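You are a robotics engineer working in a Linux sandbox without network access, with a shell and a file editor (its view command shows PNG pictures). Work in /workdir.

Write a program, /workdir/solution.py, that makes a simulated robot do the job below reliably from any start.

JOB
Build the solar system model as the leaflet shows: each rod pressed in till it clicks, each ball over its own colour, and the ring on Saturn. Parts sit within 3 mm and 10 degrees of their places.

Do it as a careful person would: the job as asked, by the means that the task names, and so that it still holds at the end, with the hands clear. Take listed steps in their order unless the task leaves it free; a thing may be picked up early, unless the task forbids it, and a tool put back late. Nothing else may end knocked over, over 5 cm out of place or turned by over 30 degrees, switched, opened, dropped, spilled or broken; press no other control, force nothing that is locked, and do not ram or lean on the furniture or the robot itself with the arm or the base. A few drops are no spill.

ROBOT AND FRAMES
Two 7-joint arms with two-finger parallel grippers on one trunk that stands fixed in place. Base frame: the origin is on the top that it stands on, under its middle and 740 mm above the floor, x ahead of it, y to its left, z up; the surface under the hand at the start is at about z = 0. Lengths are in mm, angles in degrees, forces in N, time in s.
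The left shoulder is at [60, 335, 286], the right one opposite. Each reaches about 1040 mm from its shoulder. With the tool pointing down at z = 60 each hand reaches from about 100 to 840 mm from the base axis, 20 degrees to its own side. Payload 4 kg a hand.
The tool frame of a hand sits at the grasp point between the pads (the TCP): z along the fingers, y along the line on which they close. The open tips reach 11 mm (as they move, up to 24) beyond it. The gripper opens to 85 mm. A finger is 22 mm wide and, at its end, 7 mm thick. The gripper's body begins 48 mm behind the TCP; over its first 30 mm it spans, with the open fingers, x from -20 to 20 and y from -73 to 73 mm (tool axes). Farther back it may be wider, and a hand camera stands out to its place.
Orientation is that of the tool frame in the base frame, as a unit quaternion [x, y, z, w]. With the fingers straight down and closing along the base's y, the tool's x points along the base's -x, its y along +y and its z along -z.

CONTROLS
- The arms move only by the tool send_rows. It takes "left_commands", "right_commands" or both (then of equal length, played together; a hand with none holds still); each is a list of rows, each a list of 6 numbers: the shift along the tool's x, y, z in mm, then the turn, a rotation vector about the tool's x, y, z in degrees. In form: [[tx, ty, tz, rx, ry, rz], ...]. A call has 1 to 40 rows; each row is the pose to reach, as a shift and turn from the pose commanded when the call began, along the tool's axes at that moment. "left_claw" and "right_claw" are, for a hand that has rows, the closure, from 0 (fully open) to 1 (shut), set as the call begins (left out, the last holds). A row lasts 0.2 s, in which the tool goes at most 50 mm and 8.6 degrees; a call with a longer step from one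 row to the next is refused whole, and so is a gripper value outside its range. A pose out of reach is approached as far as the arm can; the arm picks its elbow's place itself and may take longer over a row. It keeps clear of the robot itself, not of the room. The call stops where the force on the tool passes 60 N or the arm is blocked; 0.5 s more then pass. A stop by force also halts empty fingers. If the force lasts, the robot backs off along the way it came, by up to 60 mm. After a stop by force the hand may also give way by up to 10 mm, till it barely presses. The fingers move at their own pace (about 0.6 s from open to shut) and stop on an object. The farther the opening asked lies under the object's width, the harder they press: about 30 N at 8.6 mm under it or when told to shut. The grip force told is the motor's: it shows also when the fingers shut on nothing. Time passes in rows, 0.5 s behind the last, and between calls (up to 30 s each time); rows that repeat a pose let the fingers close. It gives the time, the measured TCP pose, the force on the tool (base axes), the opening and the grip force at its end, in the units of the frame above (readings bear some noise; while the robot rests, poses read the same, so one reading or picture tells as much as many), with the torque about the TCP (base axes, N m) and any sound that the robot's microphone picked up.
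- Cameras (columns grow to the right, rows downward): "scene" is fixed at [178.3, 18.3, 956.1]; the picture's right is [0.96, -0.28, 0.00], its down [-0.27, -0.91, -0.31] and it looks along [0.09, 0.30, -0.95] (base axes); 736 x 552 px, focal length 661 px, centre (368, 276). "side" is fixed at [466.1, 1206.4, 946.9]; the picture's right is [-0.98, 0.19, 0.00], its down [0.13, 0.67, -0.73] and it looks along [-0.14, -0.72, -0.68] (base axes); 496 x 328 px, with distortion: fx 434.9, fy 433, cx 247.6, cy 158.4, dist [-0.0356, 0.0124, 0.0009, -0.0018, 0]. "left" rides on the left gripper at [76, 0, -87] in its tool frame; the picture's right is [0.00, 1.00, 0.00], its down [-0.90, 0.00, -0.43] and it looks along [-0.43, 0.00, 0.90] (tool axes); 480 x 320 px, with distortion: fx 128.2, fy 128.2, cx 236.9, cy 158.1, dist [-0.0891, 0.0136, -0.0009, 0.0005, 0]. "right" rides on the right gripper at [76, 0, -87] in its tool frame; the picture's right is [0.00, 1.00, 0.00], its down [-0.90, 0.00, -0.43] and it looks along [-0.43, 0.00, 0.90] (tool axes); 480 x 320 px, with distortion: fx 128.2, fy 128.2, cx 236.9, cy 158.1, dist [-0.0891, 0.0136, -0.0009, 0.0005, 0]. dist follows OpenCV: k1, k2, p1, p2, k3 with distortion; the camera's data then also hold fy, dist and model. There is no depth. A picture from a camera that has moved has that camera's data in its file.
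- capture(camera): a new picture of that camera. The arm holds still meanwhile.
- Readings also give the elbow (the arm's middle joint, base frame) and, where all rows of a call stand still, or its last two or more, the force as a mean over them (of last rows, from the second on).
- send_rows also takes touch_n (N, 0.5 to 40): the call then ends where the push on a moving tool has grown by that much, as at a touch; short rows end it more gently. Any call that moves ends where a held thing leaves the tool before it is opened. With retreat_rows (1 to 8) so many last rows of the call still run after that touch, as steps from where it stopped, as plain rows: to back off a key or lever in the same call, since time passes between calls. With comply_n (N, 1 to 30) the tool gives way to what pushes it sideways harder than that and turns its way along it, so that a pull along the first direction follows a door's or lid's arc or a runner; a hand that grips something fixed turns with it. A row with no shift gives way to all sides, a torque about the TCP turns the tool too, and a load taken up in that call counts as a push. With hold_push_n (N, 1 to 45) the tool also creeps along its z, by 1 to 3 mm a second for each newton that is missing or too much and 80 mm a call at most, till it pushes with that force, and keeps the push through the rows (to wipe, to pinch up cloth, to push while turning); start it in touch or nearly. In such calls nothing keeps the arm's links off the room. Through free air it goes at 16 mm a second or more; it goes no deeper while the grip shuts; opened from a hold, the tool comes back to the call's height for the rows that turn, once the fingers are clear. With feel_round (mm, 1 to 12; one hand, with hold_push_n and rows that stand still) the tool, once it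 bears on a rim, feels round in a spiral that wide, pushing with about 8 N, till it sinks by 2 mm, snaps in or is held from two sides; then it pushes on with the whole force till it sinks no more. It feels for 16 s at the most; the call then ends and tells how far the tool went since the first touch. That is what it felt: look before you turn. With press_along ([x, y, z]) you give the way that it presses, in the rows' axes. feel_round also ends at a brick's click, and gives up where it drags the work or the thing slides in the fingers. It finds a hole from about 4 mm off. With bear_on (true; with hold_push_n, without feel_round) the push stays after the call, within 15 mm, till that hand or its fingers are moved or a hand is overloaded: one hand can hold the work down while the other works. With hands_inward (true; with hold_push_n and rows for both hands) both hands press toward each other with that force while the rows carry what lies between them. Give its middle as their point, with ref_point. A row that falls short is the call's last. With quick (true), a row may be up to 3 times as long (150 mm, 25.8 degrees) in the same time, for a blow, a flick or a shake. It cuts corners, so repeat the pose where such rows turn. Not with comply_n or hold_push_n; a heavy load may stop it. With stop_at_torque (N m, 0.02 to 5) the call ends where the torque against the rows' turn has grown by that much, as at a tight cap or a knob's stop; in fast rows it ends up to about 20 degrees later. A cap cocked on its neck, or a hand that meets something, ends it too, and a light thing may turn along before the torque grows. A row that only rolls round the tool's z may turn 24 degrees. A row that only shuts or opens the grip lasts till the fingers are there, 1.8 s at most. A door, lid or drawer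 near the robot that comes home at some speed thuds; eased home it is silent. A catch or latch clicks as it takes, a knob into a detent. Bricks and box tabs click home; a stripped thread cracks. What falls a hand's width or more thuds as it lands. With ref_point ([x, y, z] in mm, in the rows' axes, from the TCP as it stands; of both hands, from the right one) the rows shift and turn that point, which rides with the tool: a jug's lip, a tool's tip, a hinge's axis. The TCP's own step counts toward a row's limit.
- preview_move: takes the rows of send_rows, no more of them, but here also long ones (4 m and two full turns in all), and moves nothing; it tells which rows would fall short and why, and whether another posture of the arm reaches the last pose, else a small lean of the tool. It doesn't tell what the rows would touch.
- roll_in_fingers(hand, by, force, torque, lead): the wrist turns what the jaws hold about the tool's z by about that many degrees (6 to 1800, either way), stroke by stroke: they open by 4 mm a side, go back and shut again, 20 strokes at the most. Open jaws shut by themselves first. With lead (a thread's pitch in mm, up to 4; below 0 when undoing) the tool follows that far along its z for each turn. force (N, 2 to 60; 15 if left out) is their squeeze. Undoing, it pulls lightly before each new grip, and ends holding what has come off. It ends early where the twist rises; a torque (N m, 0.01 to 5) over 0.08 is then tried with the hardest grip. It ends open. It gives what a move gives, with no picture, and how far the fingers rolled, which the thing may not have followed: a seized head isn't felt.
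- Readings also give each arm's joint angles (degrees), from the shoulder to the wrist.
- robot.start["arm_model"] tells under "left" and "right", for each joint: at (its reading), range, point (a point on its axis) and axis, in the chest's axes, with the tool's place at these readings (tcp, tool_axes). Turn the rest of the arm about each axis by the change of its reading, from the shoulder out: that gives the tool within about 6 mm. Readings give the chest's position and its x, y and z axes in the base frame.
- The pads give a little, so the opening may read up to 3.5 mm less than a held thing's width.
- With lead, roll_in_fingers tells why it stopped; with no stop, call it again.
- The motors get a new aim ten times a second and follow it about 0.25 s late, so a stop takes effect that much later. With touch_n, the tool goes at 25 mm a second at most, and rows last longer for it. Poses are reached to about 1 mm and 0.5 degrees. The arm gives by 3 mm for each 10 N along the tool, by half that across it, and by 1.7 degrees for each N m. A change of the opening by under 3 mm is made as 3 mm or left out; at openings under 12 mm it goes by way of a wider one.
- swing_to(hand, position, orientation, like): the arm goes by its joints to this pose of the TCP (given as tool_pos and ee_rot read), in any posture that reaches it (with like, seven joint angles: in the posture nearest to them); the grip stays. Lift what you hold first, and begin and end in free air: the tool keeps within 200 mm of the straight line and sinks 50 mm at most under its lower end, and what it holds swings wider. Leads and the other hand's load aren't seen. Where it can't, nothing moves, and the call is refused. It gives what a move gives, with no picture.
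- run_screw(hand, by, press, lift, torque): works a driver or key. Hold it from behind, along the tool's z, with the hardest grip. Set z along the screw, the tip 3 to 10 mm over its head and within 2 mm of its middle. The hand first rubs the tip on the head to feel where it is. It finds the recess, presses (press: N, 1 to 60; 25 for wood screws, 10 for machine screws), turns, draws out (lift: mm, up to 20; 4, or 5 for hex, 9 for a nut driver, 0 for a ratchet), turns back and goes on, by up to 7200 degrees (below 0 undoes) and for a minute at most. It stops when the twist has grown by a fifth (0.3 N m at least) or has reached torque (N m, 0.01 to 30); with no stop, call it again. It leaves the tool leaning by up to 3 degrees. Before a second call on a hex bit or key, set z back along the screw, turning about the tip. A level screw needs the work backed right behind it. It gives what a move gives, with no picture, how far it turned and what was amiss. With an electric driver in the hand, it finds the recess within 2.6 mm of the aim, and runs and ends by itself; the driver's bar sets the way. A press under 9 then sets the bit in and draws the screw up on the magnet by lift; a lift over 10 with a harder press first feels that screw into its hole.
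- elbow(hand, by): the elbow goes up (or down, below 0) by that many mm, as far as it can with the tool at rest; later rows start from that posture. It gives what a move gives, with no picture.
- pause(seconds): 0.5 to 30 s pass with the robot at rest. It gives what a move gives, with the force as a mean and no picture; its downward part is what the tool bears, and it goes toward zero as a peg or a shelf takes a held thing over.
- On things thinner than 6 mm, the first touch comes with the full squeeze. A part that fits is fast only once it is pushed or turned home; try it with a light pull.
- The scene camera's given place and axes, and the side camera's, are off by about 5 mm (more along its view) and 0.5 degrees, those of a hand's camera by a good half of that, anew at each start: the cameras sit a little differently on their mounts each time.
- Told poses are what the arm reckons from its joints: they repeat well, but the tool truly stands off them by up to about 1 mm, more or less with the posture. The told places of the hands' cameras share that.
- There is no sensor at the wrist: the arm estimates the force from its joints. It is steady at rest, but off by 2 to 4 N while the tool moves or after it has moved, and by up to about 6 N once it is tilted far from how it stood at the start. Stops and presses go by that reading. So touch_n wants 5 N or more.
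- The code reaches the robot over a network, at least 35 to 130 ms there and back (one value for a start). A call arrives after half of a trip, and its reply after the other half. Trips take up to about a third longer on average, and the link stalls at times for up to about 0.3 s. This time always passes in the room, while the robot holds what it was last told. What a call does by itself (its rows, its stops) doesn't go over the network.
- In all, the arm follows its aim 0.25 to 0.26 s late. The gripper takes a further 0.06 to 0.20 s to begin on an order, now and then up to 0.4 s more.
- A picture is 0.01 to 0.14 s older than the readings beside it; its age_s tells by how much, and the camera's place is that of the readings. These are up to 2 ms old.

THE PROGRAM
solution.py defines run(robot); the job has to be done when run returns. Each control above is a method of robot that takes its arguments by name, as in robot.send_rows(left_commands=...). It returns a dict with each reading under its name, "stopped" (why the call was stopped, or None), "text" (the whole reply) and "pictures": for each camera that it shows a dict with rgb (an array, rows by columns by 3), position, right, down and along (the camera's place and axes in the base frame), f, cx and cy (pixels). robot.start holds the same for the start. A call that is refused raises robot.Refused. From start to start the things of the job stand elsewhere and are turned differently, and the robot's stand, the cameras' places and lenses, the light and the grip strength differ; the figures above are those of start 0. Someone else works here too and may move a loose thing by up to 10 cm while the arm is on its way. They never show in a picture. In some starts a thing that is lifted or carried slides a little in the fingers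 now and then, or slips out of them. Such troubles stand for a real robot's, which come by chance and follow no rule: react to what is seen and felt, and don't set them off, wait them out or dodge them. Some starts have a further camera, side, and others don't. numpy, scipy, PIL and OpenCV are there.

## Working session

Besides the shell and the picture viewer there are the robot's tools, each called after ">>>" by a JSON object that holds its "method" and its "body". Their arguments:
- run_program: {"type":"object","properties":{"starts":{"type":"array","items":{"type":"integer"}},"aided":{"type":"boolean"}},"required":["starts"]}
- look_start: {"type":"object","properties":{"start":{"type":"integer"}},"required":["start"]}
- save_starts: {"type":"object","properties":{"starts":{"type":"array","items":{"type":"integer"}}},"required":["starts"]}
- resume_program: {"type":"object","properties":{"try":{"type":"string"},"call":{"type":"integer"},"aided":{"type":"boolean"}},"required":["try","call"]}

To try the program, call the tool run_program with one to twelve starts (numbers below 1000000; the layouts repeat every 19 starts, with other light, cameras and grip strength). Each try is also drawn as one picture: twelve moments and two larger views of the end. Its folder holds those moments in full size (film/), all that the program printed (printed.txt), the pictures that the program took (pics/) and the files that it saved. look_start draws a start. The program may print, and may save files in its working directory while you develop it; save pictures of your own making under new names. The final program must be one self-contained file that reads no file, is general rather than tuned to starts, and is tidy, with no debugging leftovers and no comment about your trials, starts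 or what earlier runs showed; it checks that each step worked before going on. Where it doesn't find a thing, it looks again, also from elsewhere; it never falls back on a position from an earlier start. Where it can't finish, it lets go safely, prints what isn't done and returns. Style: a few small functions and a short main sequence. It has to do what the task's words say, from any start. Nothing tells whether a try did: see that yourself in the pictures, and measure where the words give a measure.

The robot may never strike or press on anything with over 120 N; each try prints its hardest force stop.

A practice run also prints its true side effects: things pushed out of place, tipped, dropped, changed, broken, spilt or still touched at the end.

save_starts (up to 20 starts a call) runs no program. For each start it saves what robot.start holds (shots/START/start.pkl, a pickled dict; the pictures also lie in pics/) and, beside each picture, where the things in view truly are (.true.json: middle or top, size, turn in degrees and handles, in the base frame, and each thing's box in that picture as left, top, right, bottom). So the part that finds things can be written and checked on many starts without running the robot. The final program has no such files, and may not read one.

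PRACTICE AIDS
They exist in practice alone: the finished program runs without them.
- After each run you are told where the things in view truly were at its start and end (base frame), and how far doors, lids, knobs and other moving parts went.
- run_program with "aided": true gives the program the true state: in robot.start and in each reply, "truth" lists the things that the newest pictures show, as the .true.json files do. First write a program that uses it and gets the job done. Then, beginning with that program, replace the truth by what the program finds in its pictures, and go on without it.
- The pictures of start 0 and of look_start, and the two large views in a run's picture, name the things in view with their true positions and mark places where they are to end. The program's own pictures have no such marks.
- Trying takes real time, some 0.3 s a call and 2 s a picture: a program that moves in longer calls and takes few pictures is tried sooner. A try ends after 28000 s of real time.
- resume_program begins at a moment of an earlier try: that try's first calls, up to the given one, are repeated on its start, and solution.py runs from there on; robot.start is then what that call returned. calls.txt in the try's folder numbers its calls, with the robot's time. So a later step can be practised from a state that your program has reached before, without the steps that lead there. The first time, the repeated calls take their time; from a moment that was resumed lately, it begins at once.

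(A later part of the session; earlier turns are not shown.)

```bash
cd /workdir; ls dev runs; wc -l dev/p*.py; cat dev/mk.sh; cat dev/p1_kit.py
```

```text
dev:
base.py
cam.py
e1.py
e2.py
e3.py
e4.py
e5.py
e6.py
e7.py
e8.py
final.py
lib.py
log.py
mk.sh
mont.py
p1_kit.py
p2_see.py
p3_move.py
p4_job.py
t_hand.py
t_scene.py
x_drop.py
x_hop.py

runs:
002_start0
003_start0
004_start0
005_start0
006_start0
007_start0
008_start0
009_start0
010_start5
011_start5
012_start0
013_start0
014_start0
015_start1
015_start2
015_start3
015_start4
016_start1
017_start6
018_start4
018_start7
018_start8
  189 dev/p1_kit.py
  230 dev/p2_see.py
  207 dev/p3_move.py
  513 dev/p4_job.py
 1139 total
#!/bin/sh
cd /workdir; cat dev/p1_kit.py dev/p2_see.py dev/p3_move.py dev/p4_job.py > dev/final.py
cat dev/final.py $@ > solution.py; python3 -c "import ast;ast.parse(open('solution.py').read())"; wc -l dev/final.py
"""Builds the solar system model: nine rods clicked into the disc, nine balls on them, the ring on Saturn."""
import copy
import itertools
import re

import cv2
import numpy as np
from scipy.ndimage import maximum_filter
from scipy.optimize import least_squares
from scipy.spatial.transform import Rotation

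UP = np.array([0.0, 0.0, 1.0])

# ---------------------------------------------------------------- the kit (mm, degrees)

DISC_TOP, DISC_RADIUS, SOCKET_RADIUS, SOCKET_DEPTH = 24.0, 128.0, 12.0, 15.0
RACK_TOP, RACK_FLOOR, RACK_PITCH, RACK_HALF = 24.0, 6.0, (60.0, 50.0, 0.0), (77.0, 67.0)
TRAY_TOP, PEG_HEIGHT, TRAY_PITCH, TRAY_HALF = 12.0, 10.0, (85.0, 72.0, 0.0), (110.0, 95.0)
ROD_RADIUS, BALL_FLAT, LEDGE_RADIUS, LEDGE_DROP = 4.0, 6.0, 22.0, 3.5
RING_OUTER, RING_INNER, RING_THICKNESS, STAND_TOP = 29.0, 19.0, 5.0, 14.0

# A tone is (log red/green, log green/blue, log brightness against the picture's bright parts).
RODS = {  # length, tone
    "white": (58.0, (0.01, 0.04, -0.05)),
    "grey": (80.0, (0.0, 0.01, -0.6)),
    "black": (102.0, (0.02, 0.04, -1.4)),
}
PLANETS = {  # in the leaflet's order: rod, socket (radius, angle), ball radius, peg on the tray, tone
    "neptune": ("white", (112, 356), 16.5, (1, 0), (0.15, -0.62, -0.75)),
    "uranus": ("white", (104, 288), 17.0, (0, -1), (-0.62, 0.01, -0.55)),
    "mars": ("white", (80, 322), 13.0, (1, -1), (0.78, 0.20, -0.9)),
    "earth": ("grey", (72, 145), 15.0, (-1, 0), (-0.51, -0.27, -0.7)),
    "venus": ("grey", (65, 25), 14.0, (1, 1), (0.05, 0.19, -0.2)),
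    "mercury": ("grey", (58, 248), 12.0, (0, 0), (-0.02, -0.04, -0.5)),
    "saturn": ("black", (96, 200), 18.0, (0, 1), (0.13, 0.35, -0.35)),
    "jupiter": ("black", (88, 86), 23.0, (-1, 1), (0.36, 0.45, -0.4)),
    "sun": ("black", (0, 0), 27.0, (-1, -1), (0.22, 1.09, -0.4)),
}
RING_TONE = (0.14, 0.47, -0.35)


def unit(v):
    return v / (np.linalg.norm(v, axis=-1, keepdims=True) + 1e-9)


def heading(degrees):
    a = np.radians(degrees)
    return np.stack([np.cos(a), np.sin(a), 0 * a], -1)


def bearing(v):
    return np.degrees(np.arctan2(v[1], v[0]))


def placed(points, pose):
    """Points of a body, seen in the base frame; pose is x, y, z, yaw and optionally two leans."""
    angles = np.r_[pose[3:], 0, 0][:3]
    return Rotation.from_euler("ZYX", angles, degrees=True).apply(points) + pose[:3]


SOCKETS = {name: spec[1][0] * heading(spec[1][1]) for name, spec in PLANETS.items()}
PEGS = np.array([(*spec[3], 0) for spec in PLANETS.values()]) * TRAY_PITCH
RACK_HOLES = np.array(list(itertools.product((-1, 0, 1), (-1, 0, 1), (0,)))) * RACK_PITCH


def circle(centre, radius, eye, count=24):
    """Outline of a level circle: points, and outward normals square to the line of sight."""
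    out = heading(np.arange(count) * 360 / count)
    points = centre[..., None, :] + radius * out
    return points, unit(np.cross(points - eye, np.cross(UP, out)))


def beads(start, end, radius):
    """A rod-shaped obstacle as a row of spheres (x, y, z, radius)."""
    centres = np.linspace(start, end, 2 + int(1.5 * np.linalg.norm(np.subtract(end, start)) / radius))
    return np.c_[centres, np.full(len(centres), radius)]


def joined(outlines):
    return tuple(np.concatenate(each, -2) for each in zip(*outlines))


class Part:
    """A loose part of the kit.

    pos is its middle (None while unknown) and axis the direction that is to point up. Its lowest point lies foot
    under its middle; when it is in place, its middle is seat above the disc, having gone down by entry from the
    first touch. It goes in from capture off, and stops lower from funnel off. tilts are those that suit the hand."""
    handle = 0.0

    def __init__(self, name, planet, tone, width, foot):
        self.name, self.planet, self.tone, self.width, self.foot = name, planet, np.array(tone), width, foot
        self.pos, self.axis, self.strayed, self.done, self.ruled_out = None, UP, False, False, []

    @property
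    def upright(self):
        return self.axis[2] > 0.98

    def underside(self):
        """Points on which it may rest, from its middle."""
        return [-self.foot * UP]

    def attitudes(self, roughly_known):
        """The directions that its axis may have."""
        return [self.axis]


class Rod(Part):
    capture, funnel, entry, tilts = 0.65, 2.7, SOCKET_DEPTH, (0, -7, 7, -14, 14, -20, -26, -33)

    def __init__(self, planet):
        colour = PLANETS[planet][0]
        length, tone = RODS[colour]
        super().__init__(f"{colour} rod of {planet}", planet, tone, 2 * ROD_RADIUS, length / 2)
        self.seat, self.handle = self.foot - SOCKET_DEPTH, 0.36 * self.foot

    def underside(self):
        along = np.linspace(-self.foot, self.foot, 9)[:, None] * self.axis
        return along[:1] if self.upright else along - ROD_RADIUS * UP

    def attitudes(self, roughly_known):
        if not roughly_known:
            return [UP, *heading(np.arange(0, 180, 5))]
        turns = itertools.product((-5, 0, 5), np.arange(-0.4, 0.41, 0.1))
        return [UP] if self.upright else [unit(heading(bearing(self.axis) + turn) + rise * UP) for turn, rise in turns]

    def spheres(self):
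        return beads(self.pos - (self.foot - 2) * self.axis, self.pos + (self.foot - 2) * self.axis, ROD_RADIUS + 0.5)

    def body(self, centre, eye, count=5):
        hidden = RACK_TOP - RACK_FLOOR if self.upright else 0
        return centre[..., None, :] + np.linspace(hidden + 4 - self.foot, self.foot - 4, count)[:, None] * self.axis

    def outline(self, centre, eye, count=24):
        core = self.body(centre, eye, count // 2)
        side = unit(np.cross(core - eye, self.axis))
        ends = [] if self.upright else np.repeat([self.axis, -self.axis], count // 12, 0)
        caps = [(centre[..., None, :] + self.foot * end, end + 0 * core[..., :1, :]) for end in ends]
        return joined([*((core + ROD_RADIUS * s, s) for s in (side, -side)), *caps])


class Ball(Part):
    capture, funnel, tilts = 2.0, 0.0, (35, 30, 40, 25, 45, 18, 52, 10, 0, -10, -20)

    def __init__(self, planet):
        rod, _, self.radius, _, tone = PLANETS[planet]
        width = 2 * (LEDGE_RADIUS if planet == "saturn" else self.radius)
        super().__init__(f"{planet} ball", planet, tone, width, np.sqrt(self.radius ** 2 - BALL_FLAT ** 2))
        bore = min(1.2 * self.radius, 20)
        self.seat, self.entry = RODS[rod][0] - SOCKET_DEPTH + self.radius - bore, bore - self.radius + self.foot

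    def spheres(self):
        return np.array([[*self.pos, self.width / 2]])

    def rim(self, centre, eye, count):
        sight = (centre - eye)[..., None, :]
        across = unit(np.cross(sight, UP + [1e-3, 0, 0]))
        turn = heading(np.arange(count) * 360 / count)
        out = turn[:, :1] * across + turn[:, 1:2] * unit(np.cross(sight, across))
        return out, self.radius / np.sqrt(np.maximum(1 - self.radius ** 2 / (sight ** 2).sum(-1, keepdims=True), 0.1))

    def body(self, centre, eye):
        out, radius = self.rim(centre, eye, 6)
        return centre[..., None, :] + 0.6 * radius * out

    def outline(self, centre, eye, count=24):
        out, radius = self.rim(centre, eye, count)
        ledge = [circle(centre - LEDGE_DROP * UP, LEDGE_RADIUS, eye, count // 2)] if self.width > 2 * self.radius else []
        return joined([(centre[..., None, :] + radius * out, out), *(ledge if self.upright else [])])


class Ring(Part):
    capture, funnel, entry, tilts = 2.5, 0.0, 18.0, (15, 8, 22, 0, 30, -10, 40, -20)

    def __init__(self):
        super().__init__("ring", "saturn", RING_TONE, 2 * RING_OUTER, RING_THICKNESS / 2)
        self.seat = Ball("saturn").seat

    def spheres(self):
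        return np.c_[circle(self.pos, RING_OUTER - 4, UP)[0], np.full(24, 4.5)]

    def body(self, centre, eye):
        return circle(centre + self.foot * UP, (RING_OUTER + RING_INNER) / 2, eye, 8)[0]

    def outline(self, centre, eye, count=24):
        top = centre + self.foot * UP
        inner, outward = circle(top, RING_INNER, eye, count // 2)
        return joined([circle(top, RING_OUTER, eye, count // 2), (inner, -outward)])
```

```bash
cd /workdir; cat dev/p2_see.py
```

```text
# ---------------------------------------------------------------- seeing

WORK_AREA = np.array([[-150.0, -150.0], [750.0, 750.0]])
OPPONENT = np.array([[0.33, 0.34, 0.33], [1.0, -1.0, 0.0], [0.6, 0.6, -1.2]])


class View:
    """A picture with its camera. blind holds boxes (eight corners each) that hide what lies behind them."""
    def __init__(self, picture, mount=np.zeros(6), blind=()):
        self.eye = np.array(picture["position"], float)
        self.axes = np.array([picture[k] for k in ("right", "down", "along")], float)
        self.focal = np.array([picture["f"], picture.get("fy", picture["f"])])
        self.centre = np.array([picture["cx"], picture["cy"]])
        self.lens = np.array(picture.get("dist", np.zeros(5)), float)
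        moved = self.remounted(mount)
        self.eye, self.axes = moved.eye, moved.axes
        rgb = np.asarray(picture["rgb"], np.float32)[..., :3]
        self.bright = np.percentile(rgb.mean(-1), 85)
        self.image = cv2.resize(rgb, None, fx=2, fy=2, interpolation=cv2.INTER_CUBIC).clip(0, 255)
        for corners in blind:
            cv2.fillConvexPoly(self.image, cv2.convexHull(np.int32(2 * self.project(corners) + 1)), [np.nan] * 3)

    def hide(self, spheres):
        """Blanks out what these spheres (x, y, z, radius) cover."""
        for *centre, radius in spheres:
            u, v, w = np.int32(2 * self.project(centre + radius * np.r_[[0 * UP], self.axes[:2]]) + 1)
            cv2.circle(self.image, u.tolist(), int(min(np.linalg.norm([v - u, w - u], axis=1))), [np.nan] * 3, -1)

    def remounted(self, mount):
        """The same picture from a camera that is shifted and turned by mount, in its own axes."""
        view = copy.copy(self)
        view.eye = self.eye + mount[:3] @ self.axes
        view.axes = Rotation.from_rotvec(mount[3:], degrees=True).as_matrix() @ self.axes
        return view

    def project(self, points):
        seen = (points - self.eye) @ self.axes.T
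        depth = np.maximum(seen[..., 2], 0.3 * np.linalg.norm(seen, axis=-1))
        x, y = seen[..., 0] / depth, seen[..., 1] / depth
        k1, k2, p1, p2, k3 = self.lens
        r2 = x * x + y * y
        gain = 1 + r2 * (k1 + r2 * (k2 + r2 * k3)) + 2 * (p1 * y + p2 * x)
        return np.stack([x * gain + p2 * r2, y * gain + p1 * r2], -1) * self.focal + self.centre

    def colours(self, pixels):
        """Colours at these pixels; NaN where hidden or outside the picture."""
        count = pixels.size // 2
        where = np.resize(np.float32(2 * pixels + 0.5), (count // 1024 + 1, 1024, 2))
        seen = cv2.remap(self.image, where, None, cv2.INTER_LINEAR, borderValue=[np.nan] * 3)
        return seen.reshape(-1, 3)[:count].reshape(*pixels.shape[:-1], 3)

    def traced(self, points, normals):
        pixels = self.project(points)
        return pixels, unit(self.project(points + 0.1 * normals) - pixels)

    def contrast(self, a, b):
        """How much two colours differ, relative to their brightness."""
        return np.linalg.norm((a - b) @ OPPONENT.T, axis=-1) / (0.5 * (a + b).mean(-1) + 0.3 * self.bright)

    def edges(self, points, normals, reach):
        """The strongest edge within reach pixels across each outline point: pixel, direction and weight."""
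        pixels, across = self.traced(points, normals)
        steps = np.arange(-reach - 0.75, reach + 0.76, 0.25)
        profile = self.colours(pixels[:, None] + steps[:, None] * across[:, None])
        slope = np.linalg.norm((profile[:, 4:] - profile[:, :-4]) @ OPPONENT.T, axis=-1)
        visible = np.isfinite(slope).all(1)
        slope, steps, row = np.nan_to_num(slope), steps[2:-2], np.arange(len(pixels))
        peaks = (slope[:, 1:-1] >= slope[:, 2:]) & (slope[:, 1:-1] >= slope[:, :-2])
        best = 1 + (peaks * slope[:, 1:-1] / (1 + (steps[1:-1] / reach) ** 2)).argmax(1)
        before, peak, after = (slope[row, best + k] for k in (-1, 0, 1))
        shift = steps[best] + 0.125 * np.clip((after - before) / (2 * peak - before - after + 1e-6), -1, 1)
        weight = np.clip((peak / self.bright - 0.01) / 0.04, 0, 1) * peaks.any(1)
        return pixels + shift[:, None] * across, across, np.where(visible, weight, np.nan)


def fit(model, start, spread, reaches=(3, 2, 1.5)):
    """Fits model(values) -> [(view, points, normals)] to the edges in the views.

    Gives the values and, for each outline point, how well an edge supports it (NaN where hidden)."""
    start, spread = np.array(start, float), np.r_[spread, 0.3]
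    values = np.r_[start, 0]
    for reach in reaches:
        found = [view.edges(points, normals, reach) for view, points, normals in model(values[:-1])]
        pixels, across, weight = (np.concatenate(each) for each in zip(*found))

        def gaps(v):
            traced = np.concatenate([view.project(points) for view, points, _ in model(v[:-1])])
            return ((traced - pixels) * across).sum(1) + v[-1]

        def misfit(v):
            g = gaps(v)
            soft = np.sign(g) * np.sqrt(np.log1p((g / 0.4) ** 2))
            return np.r_[soft * np.nan_to_num(weight), (v - np.r_[start, 0]) / spread]

        values = least_squares(misfit, values, x_scale=spread, xtol=1e-4).x
    return values[:-1], weight * (np.abs(gaps(values)) < 0.7)


def share(values):
    """The mean along the last axis, in which hidden samples count only where they are most."""
    return np.nansum(values, -1) / np.maximum(np.isfinite(values).sum(-1), 0.5 * values.shape[-1])


def likeness(view, part, centres):
    """For each centre, from 0 to 1, how much the view looks as if the part were there."""
    logs = np.log(view.colours(view.project(part.body(centres, view.eye))) + 15)
    tone = np.stack([logs[..., 0] - logs[..., 1], logs[..., 1] - logs[..., 2],
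                     logs.mean(-1) - np.log(view.bright + 15)], -1)
    slack = np.r_[0.1 + 0.25 * np.abs(part.tone[:2]), 0.45]
    score = share(np.exp(-0.5 * (((tone - part.tone) / slack) ** 2).sum(-1)))
    worth = score > 0.15
    pixels, across = view.traced(*part.outline(centres[worth], view.eye))
    step = view.contrast(view.colours(pixels - 1.3 * across), view.colours(pixels + 1.3 * across))
    score[~worth] = 0
    score[worth] = np.sqrt(score[worth]) * share(np.tanh(step / 0.14) ** 2)
    return score


def grid(area, z, step):
    x, y = np.meshgrid(*(np.arange(low, high + step / 2, step) for low, high in np.transpose(area)))
    return np.stack([x, y, np.full_like(x, z)], -1)


def around(point, reach):
    return np.array([point[:2] - reach, point[:2] + reach])


def best_pattern(maps, offsets, cells, yaws):
    """The pose (x, y, z, yaw) at which score maps over the grid cells, each read at its offset, add up most."""
    step, best = cells[0, 1, 0] - cells[0, 0, 0], (-np.inf, None)
    maps = [maximum_filter(m, 2).astype(np.float32) for m in maps]
    for yaw in yaws:
        shifts = placed(offsets, [0, 0, 0, yaw])[:, :2] / step
        total = sum(cv2.warpAffine(m, np.c_[np.eye(2), -0.5 - s], m.shape[::-1]) for m, s in zip(maps, shifts))
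        if total.max() > best[0]:
            best = total.max(), np.r_[cells.reshape(-1, 3)[total.argmax()], yaw]
    return best[1], best[0] / len(maps)


def spot_disc(view, area=WORK_AREA, yaws=np.arange(0, 360, 2)):
    """Rough pose of the disc, from its pattern of bright rings on a dark ground."""
    cells = grid(area, DISC_TOP, 2)
    level = np.nan_to_num(np.log(view.colours(view.project(cells)).max(-1) + 15), nan=4.0).astype(np.float32)
    radius = 2 * np.hypot(*np.mgrid[-9:10, -9:10])
    hole, ring, ground = (cv2.filter2D(level, -1, np.float32(band / band.sum())) for band in
                          (radius < 3, (radius > 6.5) & (radius < 11), (radius > 13.5) & (radius < 18)))
    ringness = np.clip(np.minimum(ring - hole, ring - ground), 0, 0.4)
    return best_pattern([ringness] * len(SOCKETS), list(SOCKETS.values()), cells, yaws)[0]


def fit_disc(view, rough, trusted=False):
    """The disc's exact pose as this view sees it, or None if its sockets and its rim are not there."""
    start, out = np.r_[rough[:2], DISC_TOP, rough[3], 0, 0], heading(np.arange(0, 360, 3))
    skyline = out[((placed(DISC_RADIUS * out, start) - view.eye) * placed(out, [0, 0, 0, start[3]])).sum(1) > 10]

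    def model(pose):
        rim = placed(DISC_RADIUS * skyline, pose)
        sockets = joined(zip(*circle(placed(list(SOCKETS.values()), pose), SOCKET_RADIUS, view.eye, 32)))
        return [(view, *sockets), (view, rim, unit(np.cross(rim - view.eye, np.cross(UP, rim - pose[:3]))))]

    spread = [3, 3, 0.5, 1, 0.1, 0.1] if trusted else [10, 10, 10, 3, 0.6, 0.6]
    pose, support = fit(model, start, spread, (3, 2, 2, 1.5))
    sockets, rim = np.split(support, [32 * len(SOCKETS)])
    found, rimmed = (share(sockets.reshape(-1, 32)) > 0.55).sum(), np.nansum(rim) / max(np.isfinite(rim).sum(), 20)
    return pose if (found >= 4 and rimmed > 0.6) or (trusted and found and rimmed > 0.72) else None


def calibrate(views, discs):
    """The camera's mount and the disc's pose on which several views agree; and how far one still disagrees."""
    sockets = list(SOCKETS.values())
    seen = [view.project(placed(sockets, disc)) for view, disc in zip(views, discs)]

    def misfit(v):
        true, play = placed(sockets, [v[6], v[7], DISC_TOP, v[8]]), v[9:].reshape(-1, 3)
        gaps = [view.remounted(v[:6]).project(true + p) - pixels for view, pixels, p in zip(views, seen, play)]
        return np.r_[np.ravel(gaps) / 0.1, v[:3] / 3, v[3:6] / 0.2, v[9:] / 0.5]

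    best = least_squares(misfit, np.r_[np.zeros(6), discs[-1][[0, 1, 3]], np.zeros(3 * len(views))]).x
    return best[:6], np.insert(best[6:9], 2, DISC_TOP), np.abs(best[9:]).max()


def outside(cells, taken):
    """Which cells lie outside all the circles (x, y, radius) that are taken."""
    taken = np.reshape(taken, (-1, 3))
    return (np.linalg.norm(cells[..., None, :2] - taken[:, :2], axis=-1) > taken[:, 2]).all(-1)


def spot_holder(view, parts, places, floor, taken):
    """The pose of the rack or the tray, from most of its parts standing at their places; None if none shows."""
    cells = grid(WORK_AREA, floor, 2.5)
    free = outside(cells, taken)
    maps = [likeness(view, part, cells + part.foot * UP) * free for part in parts]
    pose, score = best_pattern(maps, places, cells, np.arange(0, 360, 1.5))
    return pose if score > 0.33 else None


def novelty(view, earlier, points):
    """For each point, from 0 to 1, how much it has changed since the earlier picture of the same camera."""
    pixels = view.project(points)
    return np.nan_to_num(np.tanh(view.contrast(view.colours(pixels), earlier.colours(pixels)) / 0.08) ** 2, nan=1)


def fit_part(views, part, spread):
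    """Moves the part's place, and a lying rod's axis, onto the edges; gives the share of its outline they support."""
    axis, sway = part.axis, 0.1 if isinstance(part, Rod) and not part.upright else 1e-4

    def model(v):
        part.pos, part.axis = v[:3], unit(axis + v[3] * np.cross(UP, axis) + v[4] * UP)
        return [(view, *part.outline(part.pos, view.eye, 64)) for view in views]

    values, support = fit(model, np.r_[part.pos, 0, 0], np.r_[spread, sway, sway])
    model(values)
    return share(support)


def spot_hole(views, ball):
    """The direction from the ball's middle in which its hole shows as a dark spot, and how dark that is."""
    height = np.linspace(-0.85, 0.999, 2500)[:, None]
    ways = np.sqrt(1 - height ** 2) * heading(137.508 * np.arange(len(height))) + height * UP
    across, turn = unit(np.cross(ways, UP))[:, None], heading(np.arange(0, 360, 45))
    out = turn[:, :1] * across + turn[:, 1:2] * np.cross(ways[:, None], across)
    mouth, lip = (ball.pos + ball.foot * ways[:, None] + radius * out for radius in (2.3, BALL_FLAT + 1))
    total, weights = 0, 0.15
    for view in views:
        inner, outer = (np.log(view.colours(view.project(points)).max(-1) + 10) for points in (mouth, lip))
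        dark = np.sort(outer, 1)[:, 1:4].mean(1) - inner.mean(1)
        weight = np.clip(ways @ unit(view.eye - ball.pos) - 0.3, 0, 1) * np.isfinite(dark)
        total, weights = total + weight * np.nan_to_num(dark), weights + weight
    return ways[(total / weights).argmax()], (total / weights).max()
```

```bash
cd /workdir; cat dev/p3_move.py
```

```text
# ---------------------------------------------------------------- moving
# A pose is the TCP's x, y and z, the yaw of the hand's camera side, and the fingers' tilt toward that side.

SHOULDERS = {"left": np.array([60.0, 335.0, 286.0]), "right": np.array([60.0, -335.0, 286.0])}
JOINT_SIGNS = {"left": np.array([-1, 1, 1, 1, 1, 1, 1]), "right": np.array([1, 1, -1, 1, -1, 1, -1])}
PARKING = {"left": (300, 660, 330, 50, 0), "right": (220, -110, 330, 55, 0)}
UPPER_ARM, FOREARM, HAND_LENGTH, FULL_OPENING = 421.0, 314.0, 310.0, 85.0
RISE, YAWS = np.array([0.0, 0.0, 1.0, 0.0, 0.0]), np.arange(0, 360, 7.5)

ROBOT_BODY = np.concatenate([  # the left arm's column and shoulder; the camera mast's foot, bracket and pole
    beads((60, 330, 0), (60, 330, 240), 52), beads((60, 335, 280), (60, 335, 290), 88),
    beads((0, 0, 0), (0, 0, 40), 54), beads((-100, 0, 92), (34, 0, 92), 38), beads((-20, 0, 115), (-130, 0, 700), 25)])
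BOUNDS = np.array([  # planes (normal, offset) that the hands stay behind: table, wall, and the leaflet's side of the table
    (0, 0, -1, -TRAY_TOP), (0.707, -0.707, 0, 420), (0.612, -0.612, -0.5, 165)])


class Setback(Exception):
    """A step has not worked."""


def tool_axes(pose):
    """The tool's x, y and z as columns."""
    ahead, tilt = heading(pose[..., 3]), np.radians(pose[..., 4:5])
    x = np.cos(tilt) * ahead + np.sin(tilt) * UP
    z = np.sin(tilt) * ahead - np.cos(tilt) * UP
    return np.stack([x, np.cross(z, x), z], -1)


def poses_at(point, hold, tilts, yaws=YAWS):
    """Poses of these tilts and yaws in which hold, a point in the tool's axes, lies on point."""
    poses = np.array([(0, 0, 0, yaw, tilt) for tilt in tilts for yaw in yaws], float)
    poses[:, :3] = point - tool_axes(poses) @ hold
    return poses


def righting_tilt(axis):
    """The tilt at which a direction in the tool's axes points as far up as it can."""
    return np.degrees(np.arctan2(axis[..., 0], -axis[..., 2]))


def tip(opening):
    """How far the fingers reach beyond the TCP."""
    return 11 + 57 * (np.sqrt(1 - (opening / 114 - 0.105) ** 2) - 0.767)


def hand_boxes(opening):
    """Boxes (x, y and z ranges in the tool's axes) round one half of the hand, the finger's three first."""
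    t, h = tip(opening), opening / 2
    return np.reshape([
        (-11, 11, h, h + 7.5, t - 38, t), (-11, 11, h, h + 12, t - 42, t - 14), (-18, 18, h + 2, h + 30, t - 56, t - 38),
        (-20, 20, 8, 0.4 * h + 56, -80, t - 52), (-20, 20, 0, 30, -80, -48), (-42, 42, 0, 60, -110, -72),
        (-46, 46, 0, 46, -340, -110), (58, 98, 0, 18, -118, -74), (30, 78, 0, 46, -180, -135),
        (-66, -30, 0, 28, -150, -95)], (-1, 3, 2))


def corners(boxes):
    """The corners of the boxes and of their mirror images in the other half of the hand."""
    half = np.array([list(itertools.product(*box)) for box in boxes])
    return np.concatenate([half, half * [1, -1, 1]])


def clearance(positions, axes, opening, spheres, load=None):
    """For each place of the tool, the least gap between the hand, with its load, and the obstacles."""
    boxes = hand_boxes(opening)
    local = (spheres[:, :3] - positions[:, None]) @ axes
    local[..., 1] = np.abs(local[..., 1])
    gaps = [(np.linalg.norm(local - local.clip(*box.T), axis=-1) - spheres[:, 3]).min(1)
            for box in (*boxes, *([load.box] if load else []))]
    body = positions[:, None] + corners(boxes[2:]).reshape(-1, 3) @ axes.transpose(0, 2, 1)
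    return np.minimum(np.min(gaps, 0), (BOUNDS[:, 3] - body @ BOUNDS[:, :3].T).min((1, 2)))


def crowding(gap, wanted):
    """The cost of a gap: none from the wanted one on, 1 at half of it, and prohibitive at a touch."""
    return (2 * np.maximum(1 - gap / wanted, 0)) ** 2 + 5 * np.maximum(1.5 - gap, 0)


def turned(order, *angles):
    return Rotation.from_euler(order, np.stack(angles, -1), degrees=True)


class Load:
    """How a part sits in a hand: its middle, its axis and a box round it, in the tool's axes."""
    def __init__(self, part, position, axes):
        self.part, self.middle, self.axis = part, (part.pos - position) @ axes * [1, 0, 1], part.axis @ axes
        self.tilt = righting_tilt(self.axis)
        reach = np.maximum(np.abs(part.foot * self.axis), part.width / 2)
        self.box = np.c_[self.middle - reach, self.middle + reach]


class Hand:
    """One arm. pose and frame are the pose and the axes last commanded, from which the next rows count."""
    def __init__(self, robot, side):
        self.robot, self.side, self.shoulder, self.mount = robot, side, SHOULDERS[side], np.zeros(6)
        self.load = None
        self.read(robot.start)
        self.take_stock()

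    def read(self, reply):
        self.pos = np.array(reply[f"{self.side}_tool_pos"], float)
        self.axes = Rotation.from_quat(reply[f"{self.side}_ee_rot"]).as_matrix()
        self.force = np.array(reply[f"{self.side}_ft_force"], float)
        self.opening = reply[f"{self.side}_opening"]
        self.stopped, self.clicked = reply["stopped"], bool(re.search("heard.*(snap|click)", reply["text"]))
        if self.load and (self.opening < self.load.part.width / 2 or "left the tool" in (self.stopped or "")):
            self.load = None
            self.take_stock()
            raise Setback("it slipped out of the fingers")

    def take_stock(self):
        self.pose = np.r_[self.pos, bearing(np.cross(UP, self.axes[:, 1])), righting_tilt(UP @ self.axes)]
        self.frame = self.axes

    def joints(self, poses):
        """The joint angles that reach the poses with the elbow straight up."""
        axes = tool_axes(poses)
        x, y, z = (poses[:, :3] - HAND_LENGTH * axes[..., 2] - self.shoulder).T
        span = np.sqrt(x * x + y * y + z * z).clip(150, UPPER_ARM + FOREARM - 1)
        rise = np.arctan2(z, np.hypot(x, y)) + np.arccos((span ** 2 + UPPER_ARM ** 2 - FOREARM ** 2) / (2 * span * UPPER_ARM))
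        bend = np.arccos((span ** 2 - UPPER_ARM ** 2 - FOREARM ** 2) / (2 * UPPER_ARM * FOREARM))
        swing, pitch, bend = np.degrees([np.arctan2(y, x), np.pi / 2 - rise, bend])
        wrist = turned("ZY", swing, pitch + bend).inv() * Rotation.from_matrix(axes * [-1, -1, 1])
        return np.c_[swing, pitch, 0 * swing, bend, wrist.as_euler("ZYZ", degrees=True)]

    def sweep(self, start, end, count=16):
        """The tool's positions and axes, and the joint angles, while these go evenly from one pose to the other."""
        q = np.linspace(*self.joints(np.array([start, end])), count).T
        upper, fore = turned("ZY", q[0], q[1]), turned("ZY", q[0], q[1] + q[3])
        tool = fore * turned("ZYZ", q[4], q[5], q[6] + 180)
        positions = self.shoulder + upper.apply(UPPER_ARM * UP) + fore.apply(FOREARM * UP) + tool.apply(HAND_LENGTH * UP)
        return positions, tool.as_matrix(), q.T

    def strain(self, poses):
        """The cost of poses for the joints: large near their limits, near a straight wrist, and behind the mast."""
        swing, _, _, bend, twist, flex, roll = self.joints(poses).T
        excess = [swing - 90, bend - 138, 35 - bend, 2 * (22 - flex), flex - 105, abs(twist) - 135, abs(roll) - 150]
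        return (roll / 250) ** 2 + (twist / 200) ** 2 + sum((np.maximum(e, 0) / 4) ** 2 for e in excess)

    def rate(self, poses, opening, spheres, margin=14, lifts=(0, 15, 30, 45)):
        """The cost of coming down to each of the poses, from the arm's joints and from what stands near."""
        cost = np.max([self.strain(poses + lift * RISE) for lift in lifts], 0)
        easy = poses[cost < 10]
        gaps = [clearance(easy[:, :3] + lift * UP, tool_axes(easy), opening, spheres) for lift in lifts]
        cost[cost < 10] += crowding(np.min(gaps, 0), margin)
        return cost

    def send(self, rows, **options):
        self.read(self.robot.send_rows(**{f"{self.side}_commands": np.asarray(rows).tolist()}, **options))

    def push(self, shift, step=1.5, **options):
        """Goes straight on by shift, where the hand may meet something."""
        count, way = min(1 + int(np.linalg.norm(shift) / step), 40), unit(shift)
        self.send(np.linspace(0, np.r_[shift @ self.frame, 0, 0, 0], count + 1)[1:], **options)
        self.pose = self.pose + np.r_[way * ((self.pos - self.pose[:3]) @ way) if self.stopped else shift, 0, 0]

    def check_arrival(self):
        if self.stopped or np.linalg.norm(self.pos - self.pose[:3]) > 6:
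            self.take_stock()
            raise Setback(f"the {self.side} hand did not get there ({self.stopped or 'out of reach'})")

    def move(self, point, step=30.0):
        """Goes straight to a point through free air."""
        self.push(point[:3] - self.pose[:3], step)
        self.check_arrival()

    def swing(self, goal, stages=1):
        """Goes to a pose by the joints, so that the elbow stays up and away from the wall; if refused, in stages."""
        for position, axes, posture in list(zip(*self.sweep(self.pose, goal, stages + 1)))[1:]:
            try:
                self.read(self.robot.swing_to(
                    hand=self.side, position=position.tolist(), orientation=Rotation.from_matrix(axes).as_quat().tolist(),
                    like=(posture * JOINT_SIGNS[self.side]).tolist()))
            except self.robot.Refused as refusal:
                if stages == 1:
                    return self.swing(goal, 4)
                self.take_stock()
                raise Setback(f"the {self.side} arm cannot swing there ({refusal})") from refusal
            if self.stopped:
                break
        self.pose, self.frame = goal, tool_axes(goal)
        self.check_arrival()

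    def travel(self, goal, spheres):
        """Rises, crosses over at heights that keep the hand and its load clear, and comes down at goal."""
        def cost(ends):
            legs = np.concatenate([np.linspace(low, high, 4)[1:] for low, high in zip((self.pose, goal), ends)])
            positions, axes, _ = self.sweep(*ends)
            gaps = clearance(np.r_[legs[:, :3], positions], np.r_[tool_axes(legs), axes], self.opening, spheres, self.load)
            return (ends[0][2] + ends[1][2]) / 300 + self.strain(legs).mean() + 10 * crowding(gaps, 35).mean()

        if np.abs(goal - self.pose).max() > 0.5:
            lifted = ([pose + lift * RISE for lift in (0, 30, 60, 100, 150)] for pose in (self.pose, goal))
            start, end = min(itertools.product(*lifted), key=cost)
            if start[2] > self.pose[2]:
                self.move(start)
            self.swing(end)
            if end[2] > goal[2]:
                self.move(goal)

    def grip(self, opening):
        self.load = None
        self.send(np.zeros((4, 6)), **{f"{self.side}_claw": float(np.clip(1 - opening / FULL_OPENING, 0, 1))})

    def look(self):
        fingers = self.pos + corners(hand_boxes(self.opening)[:5]) @ self.axes.T
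        return View(self.robot.capture(camera=self.side)["pictures"][self.side], self.mount, fingers)
```

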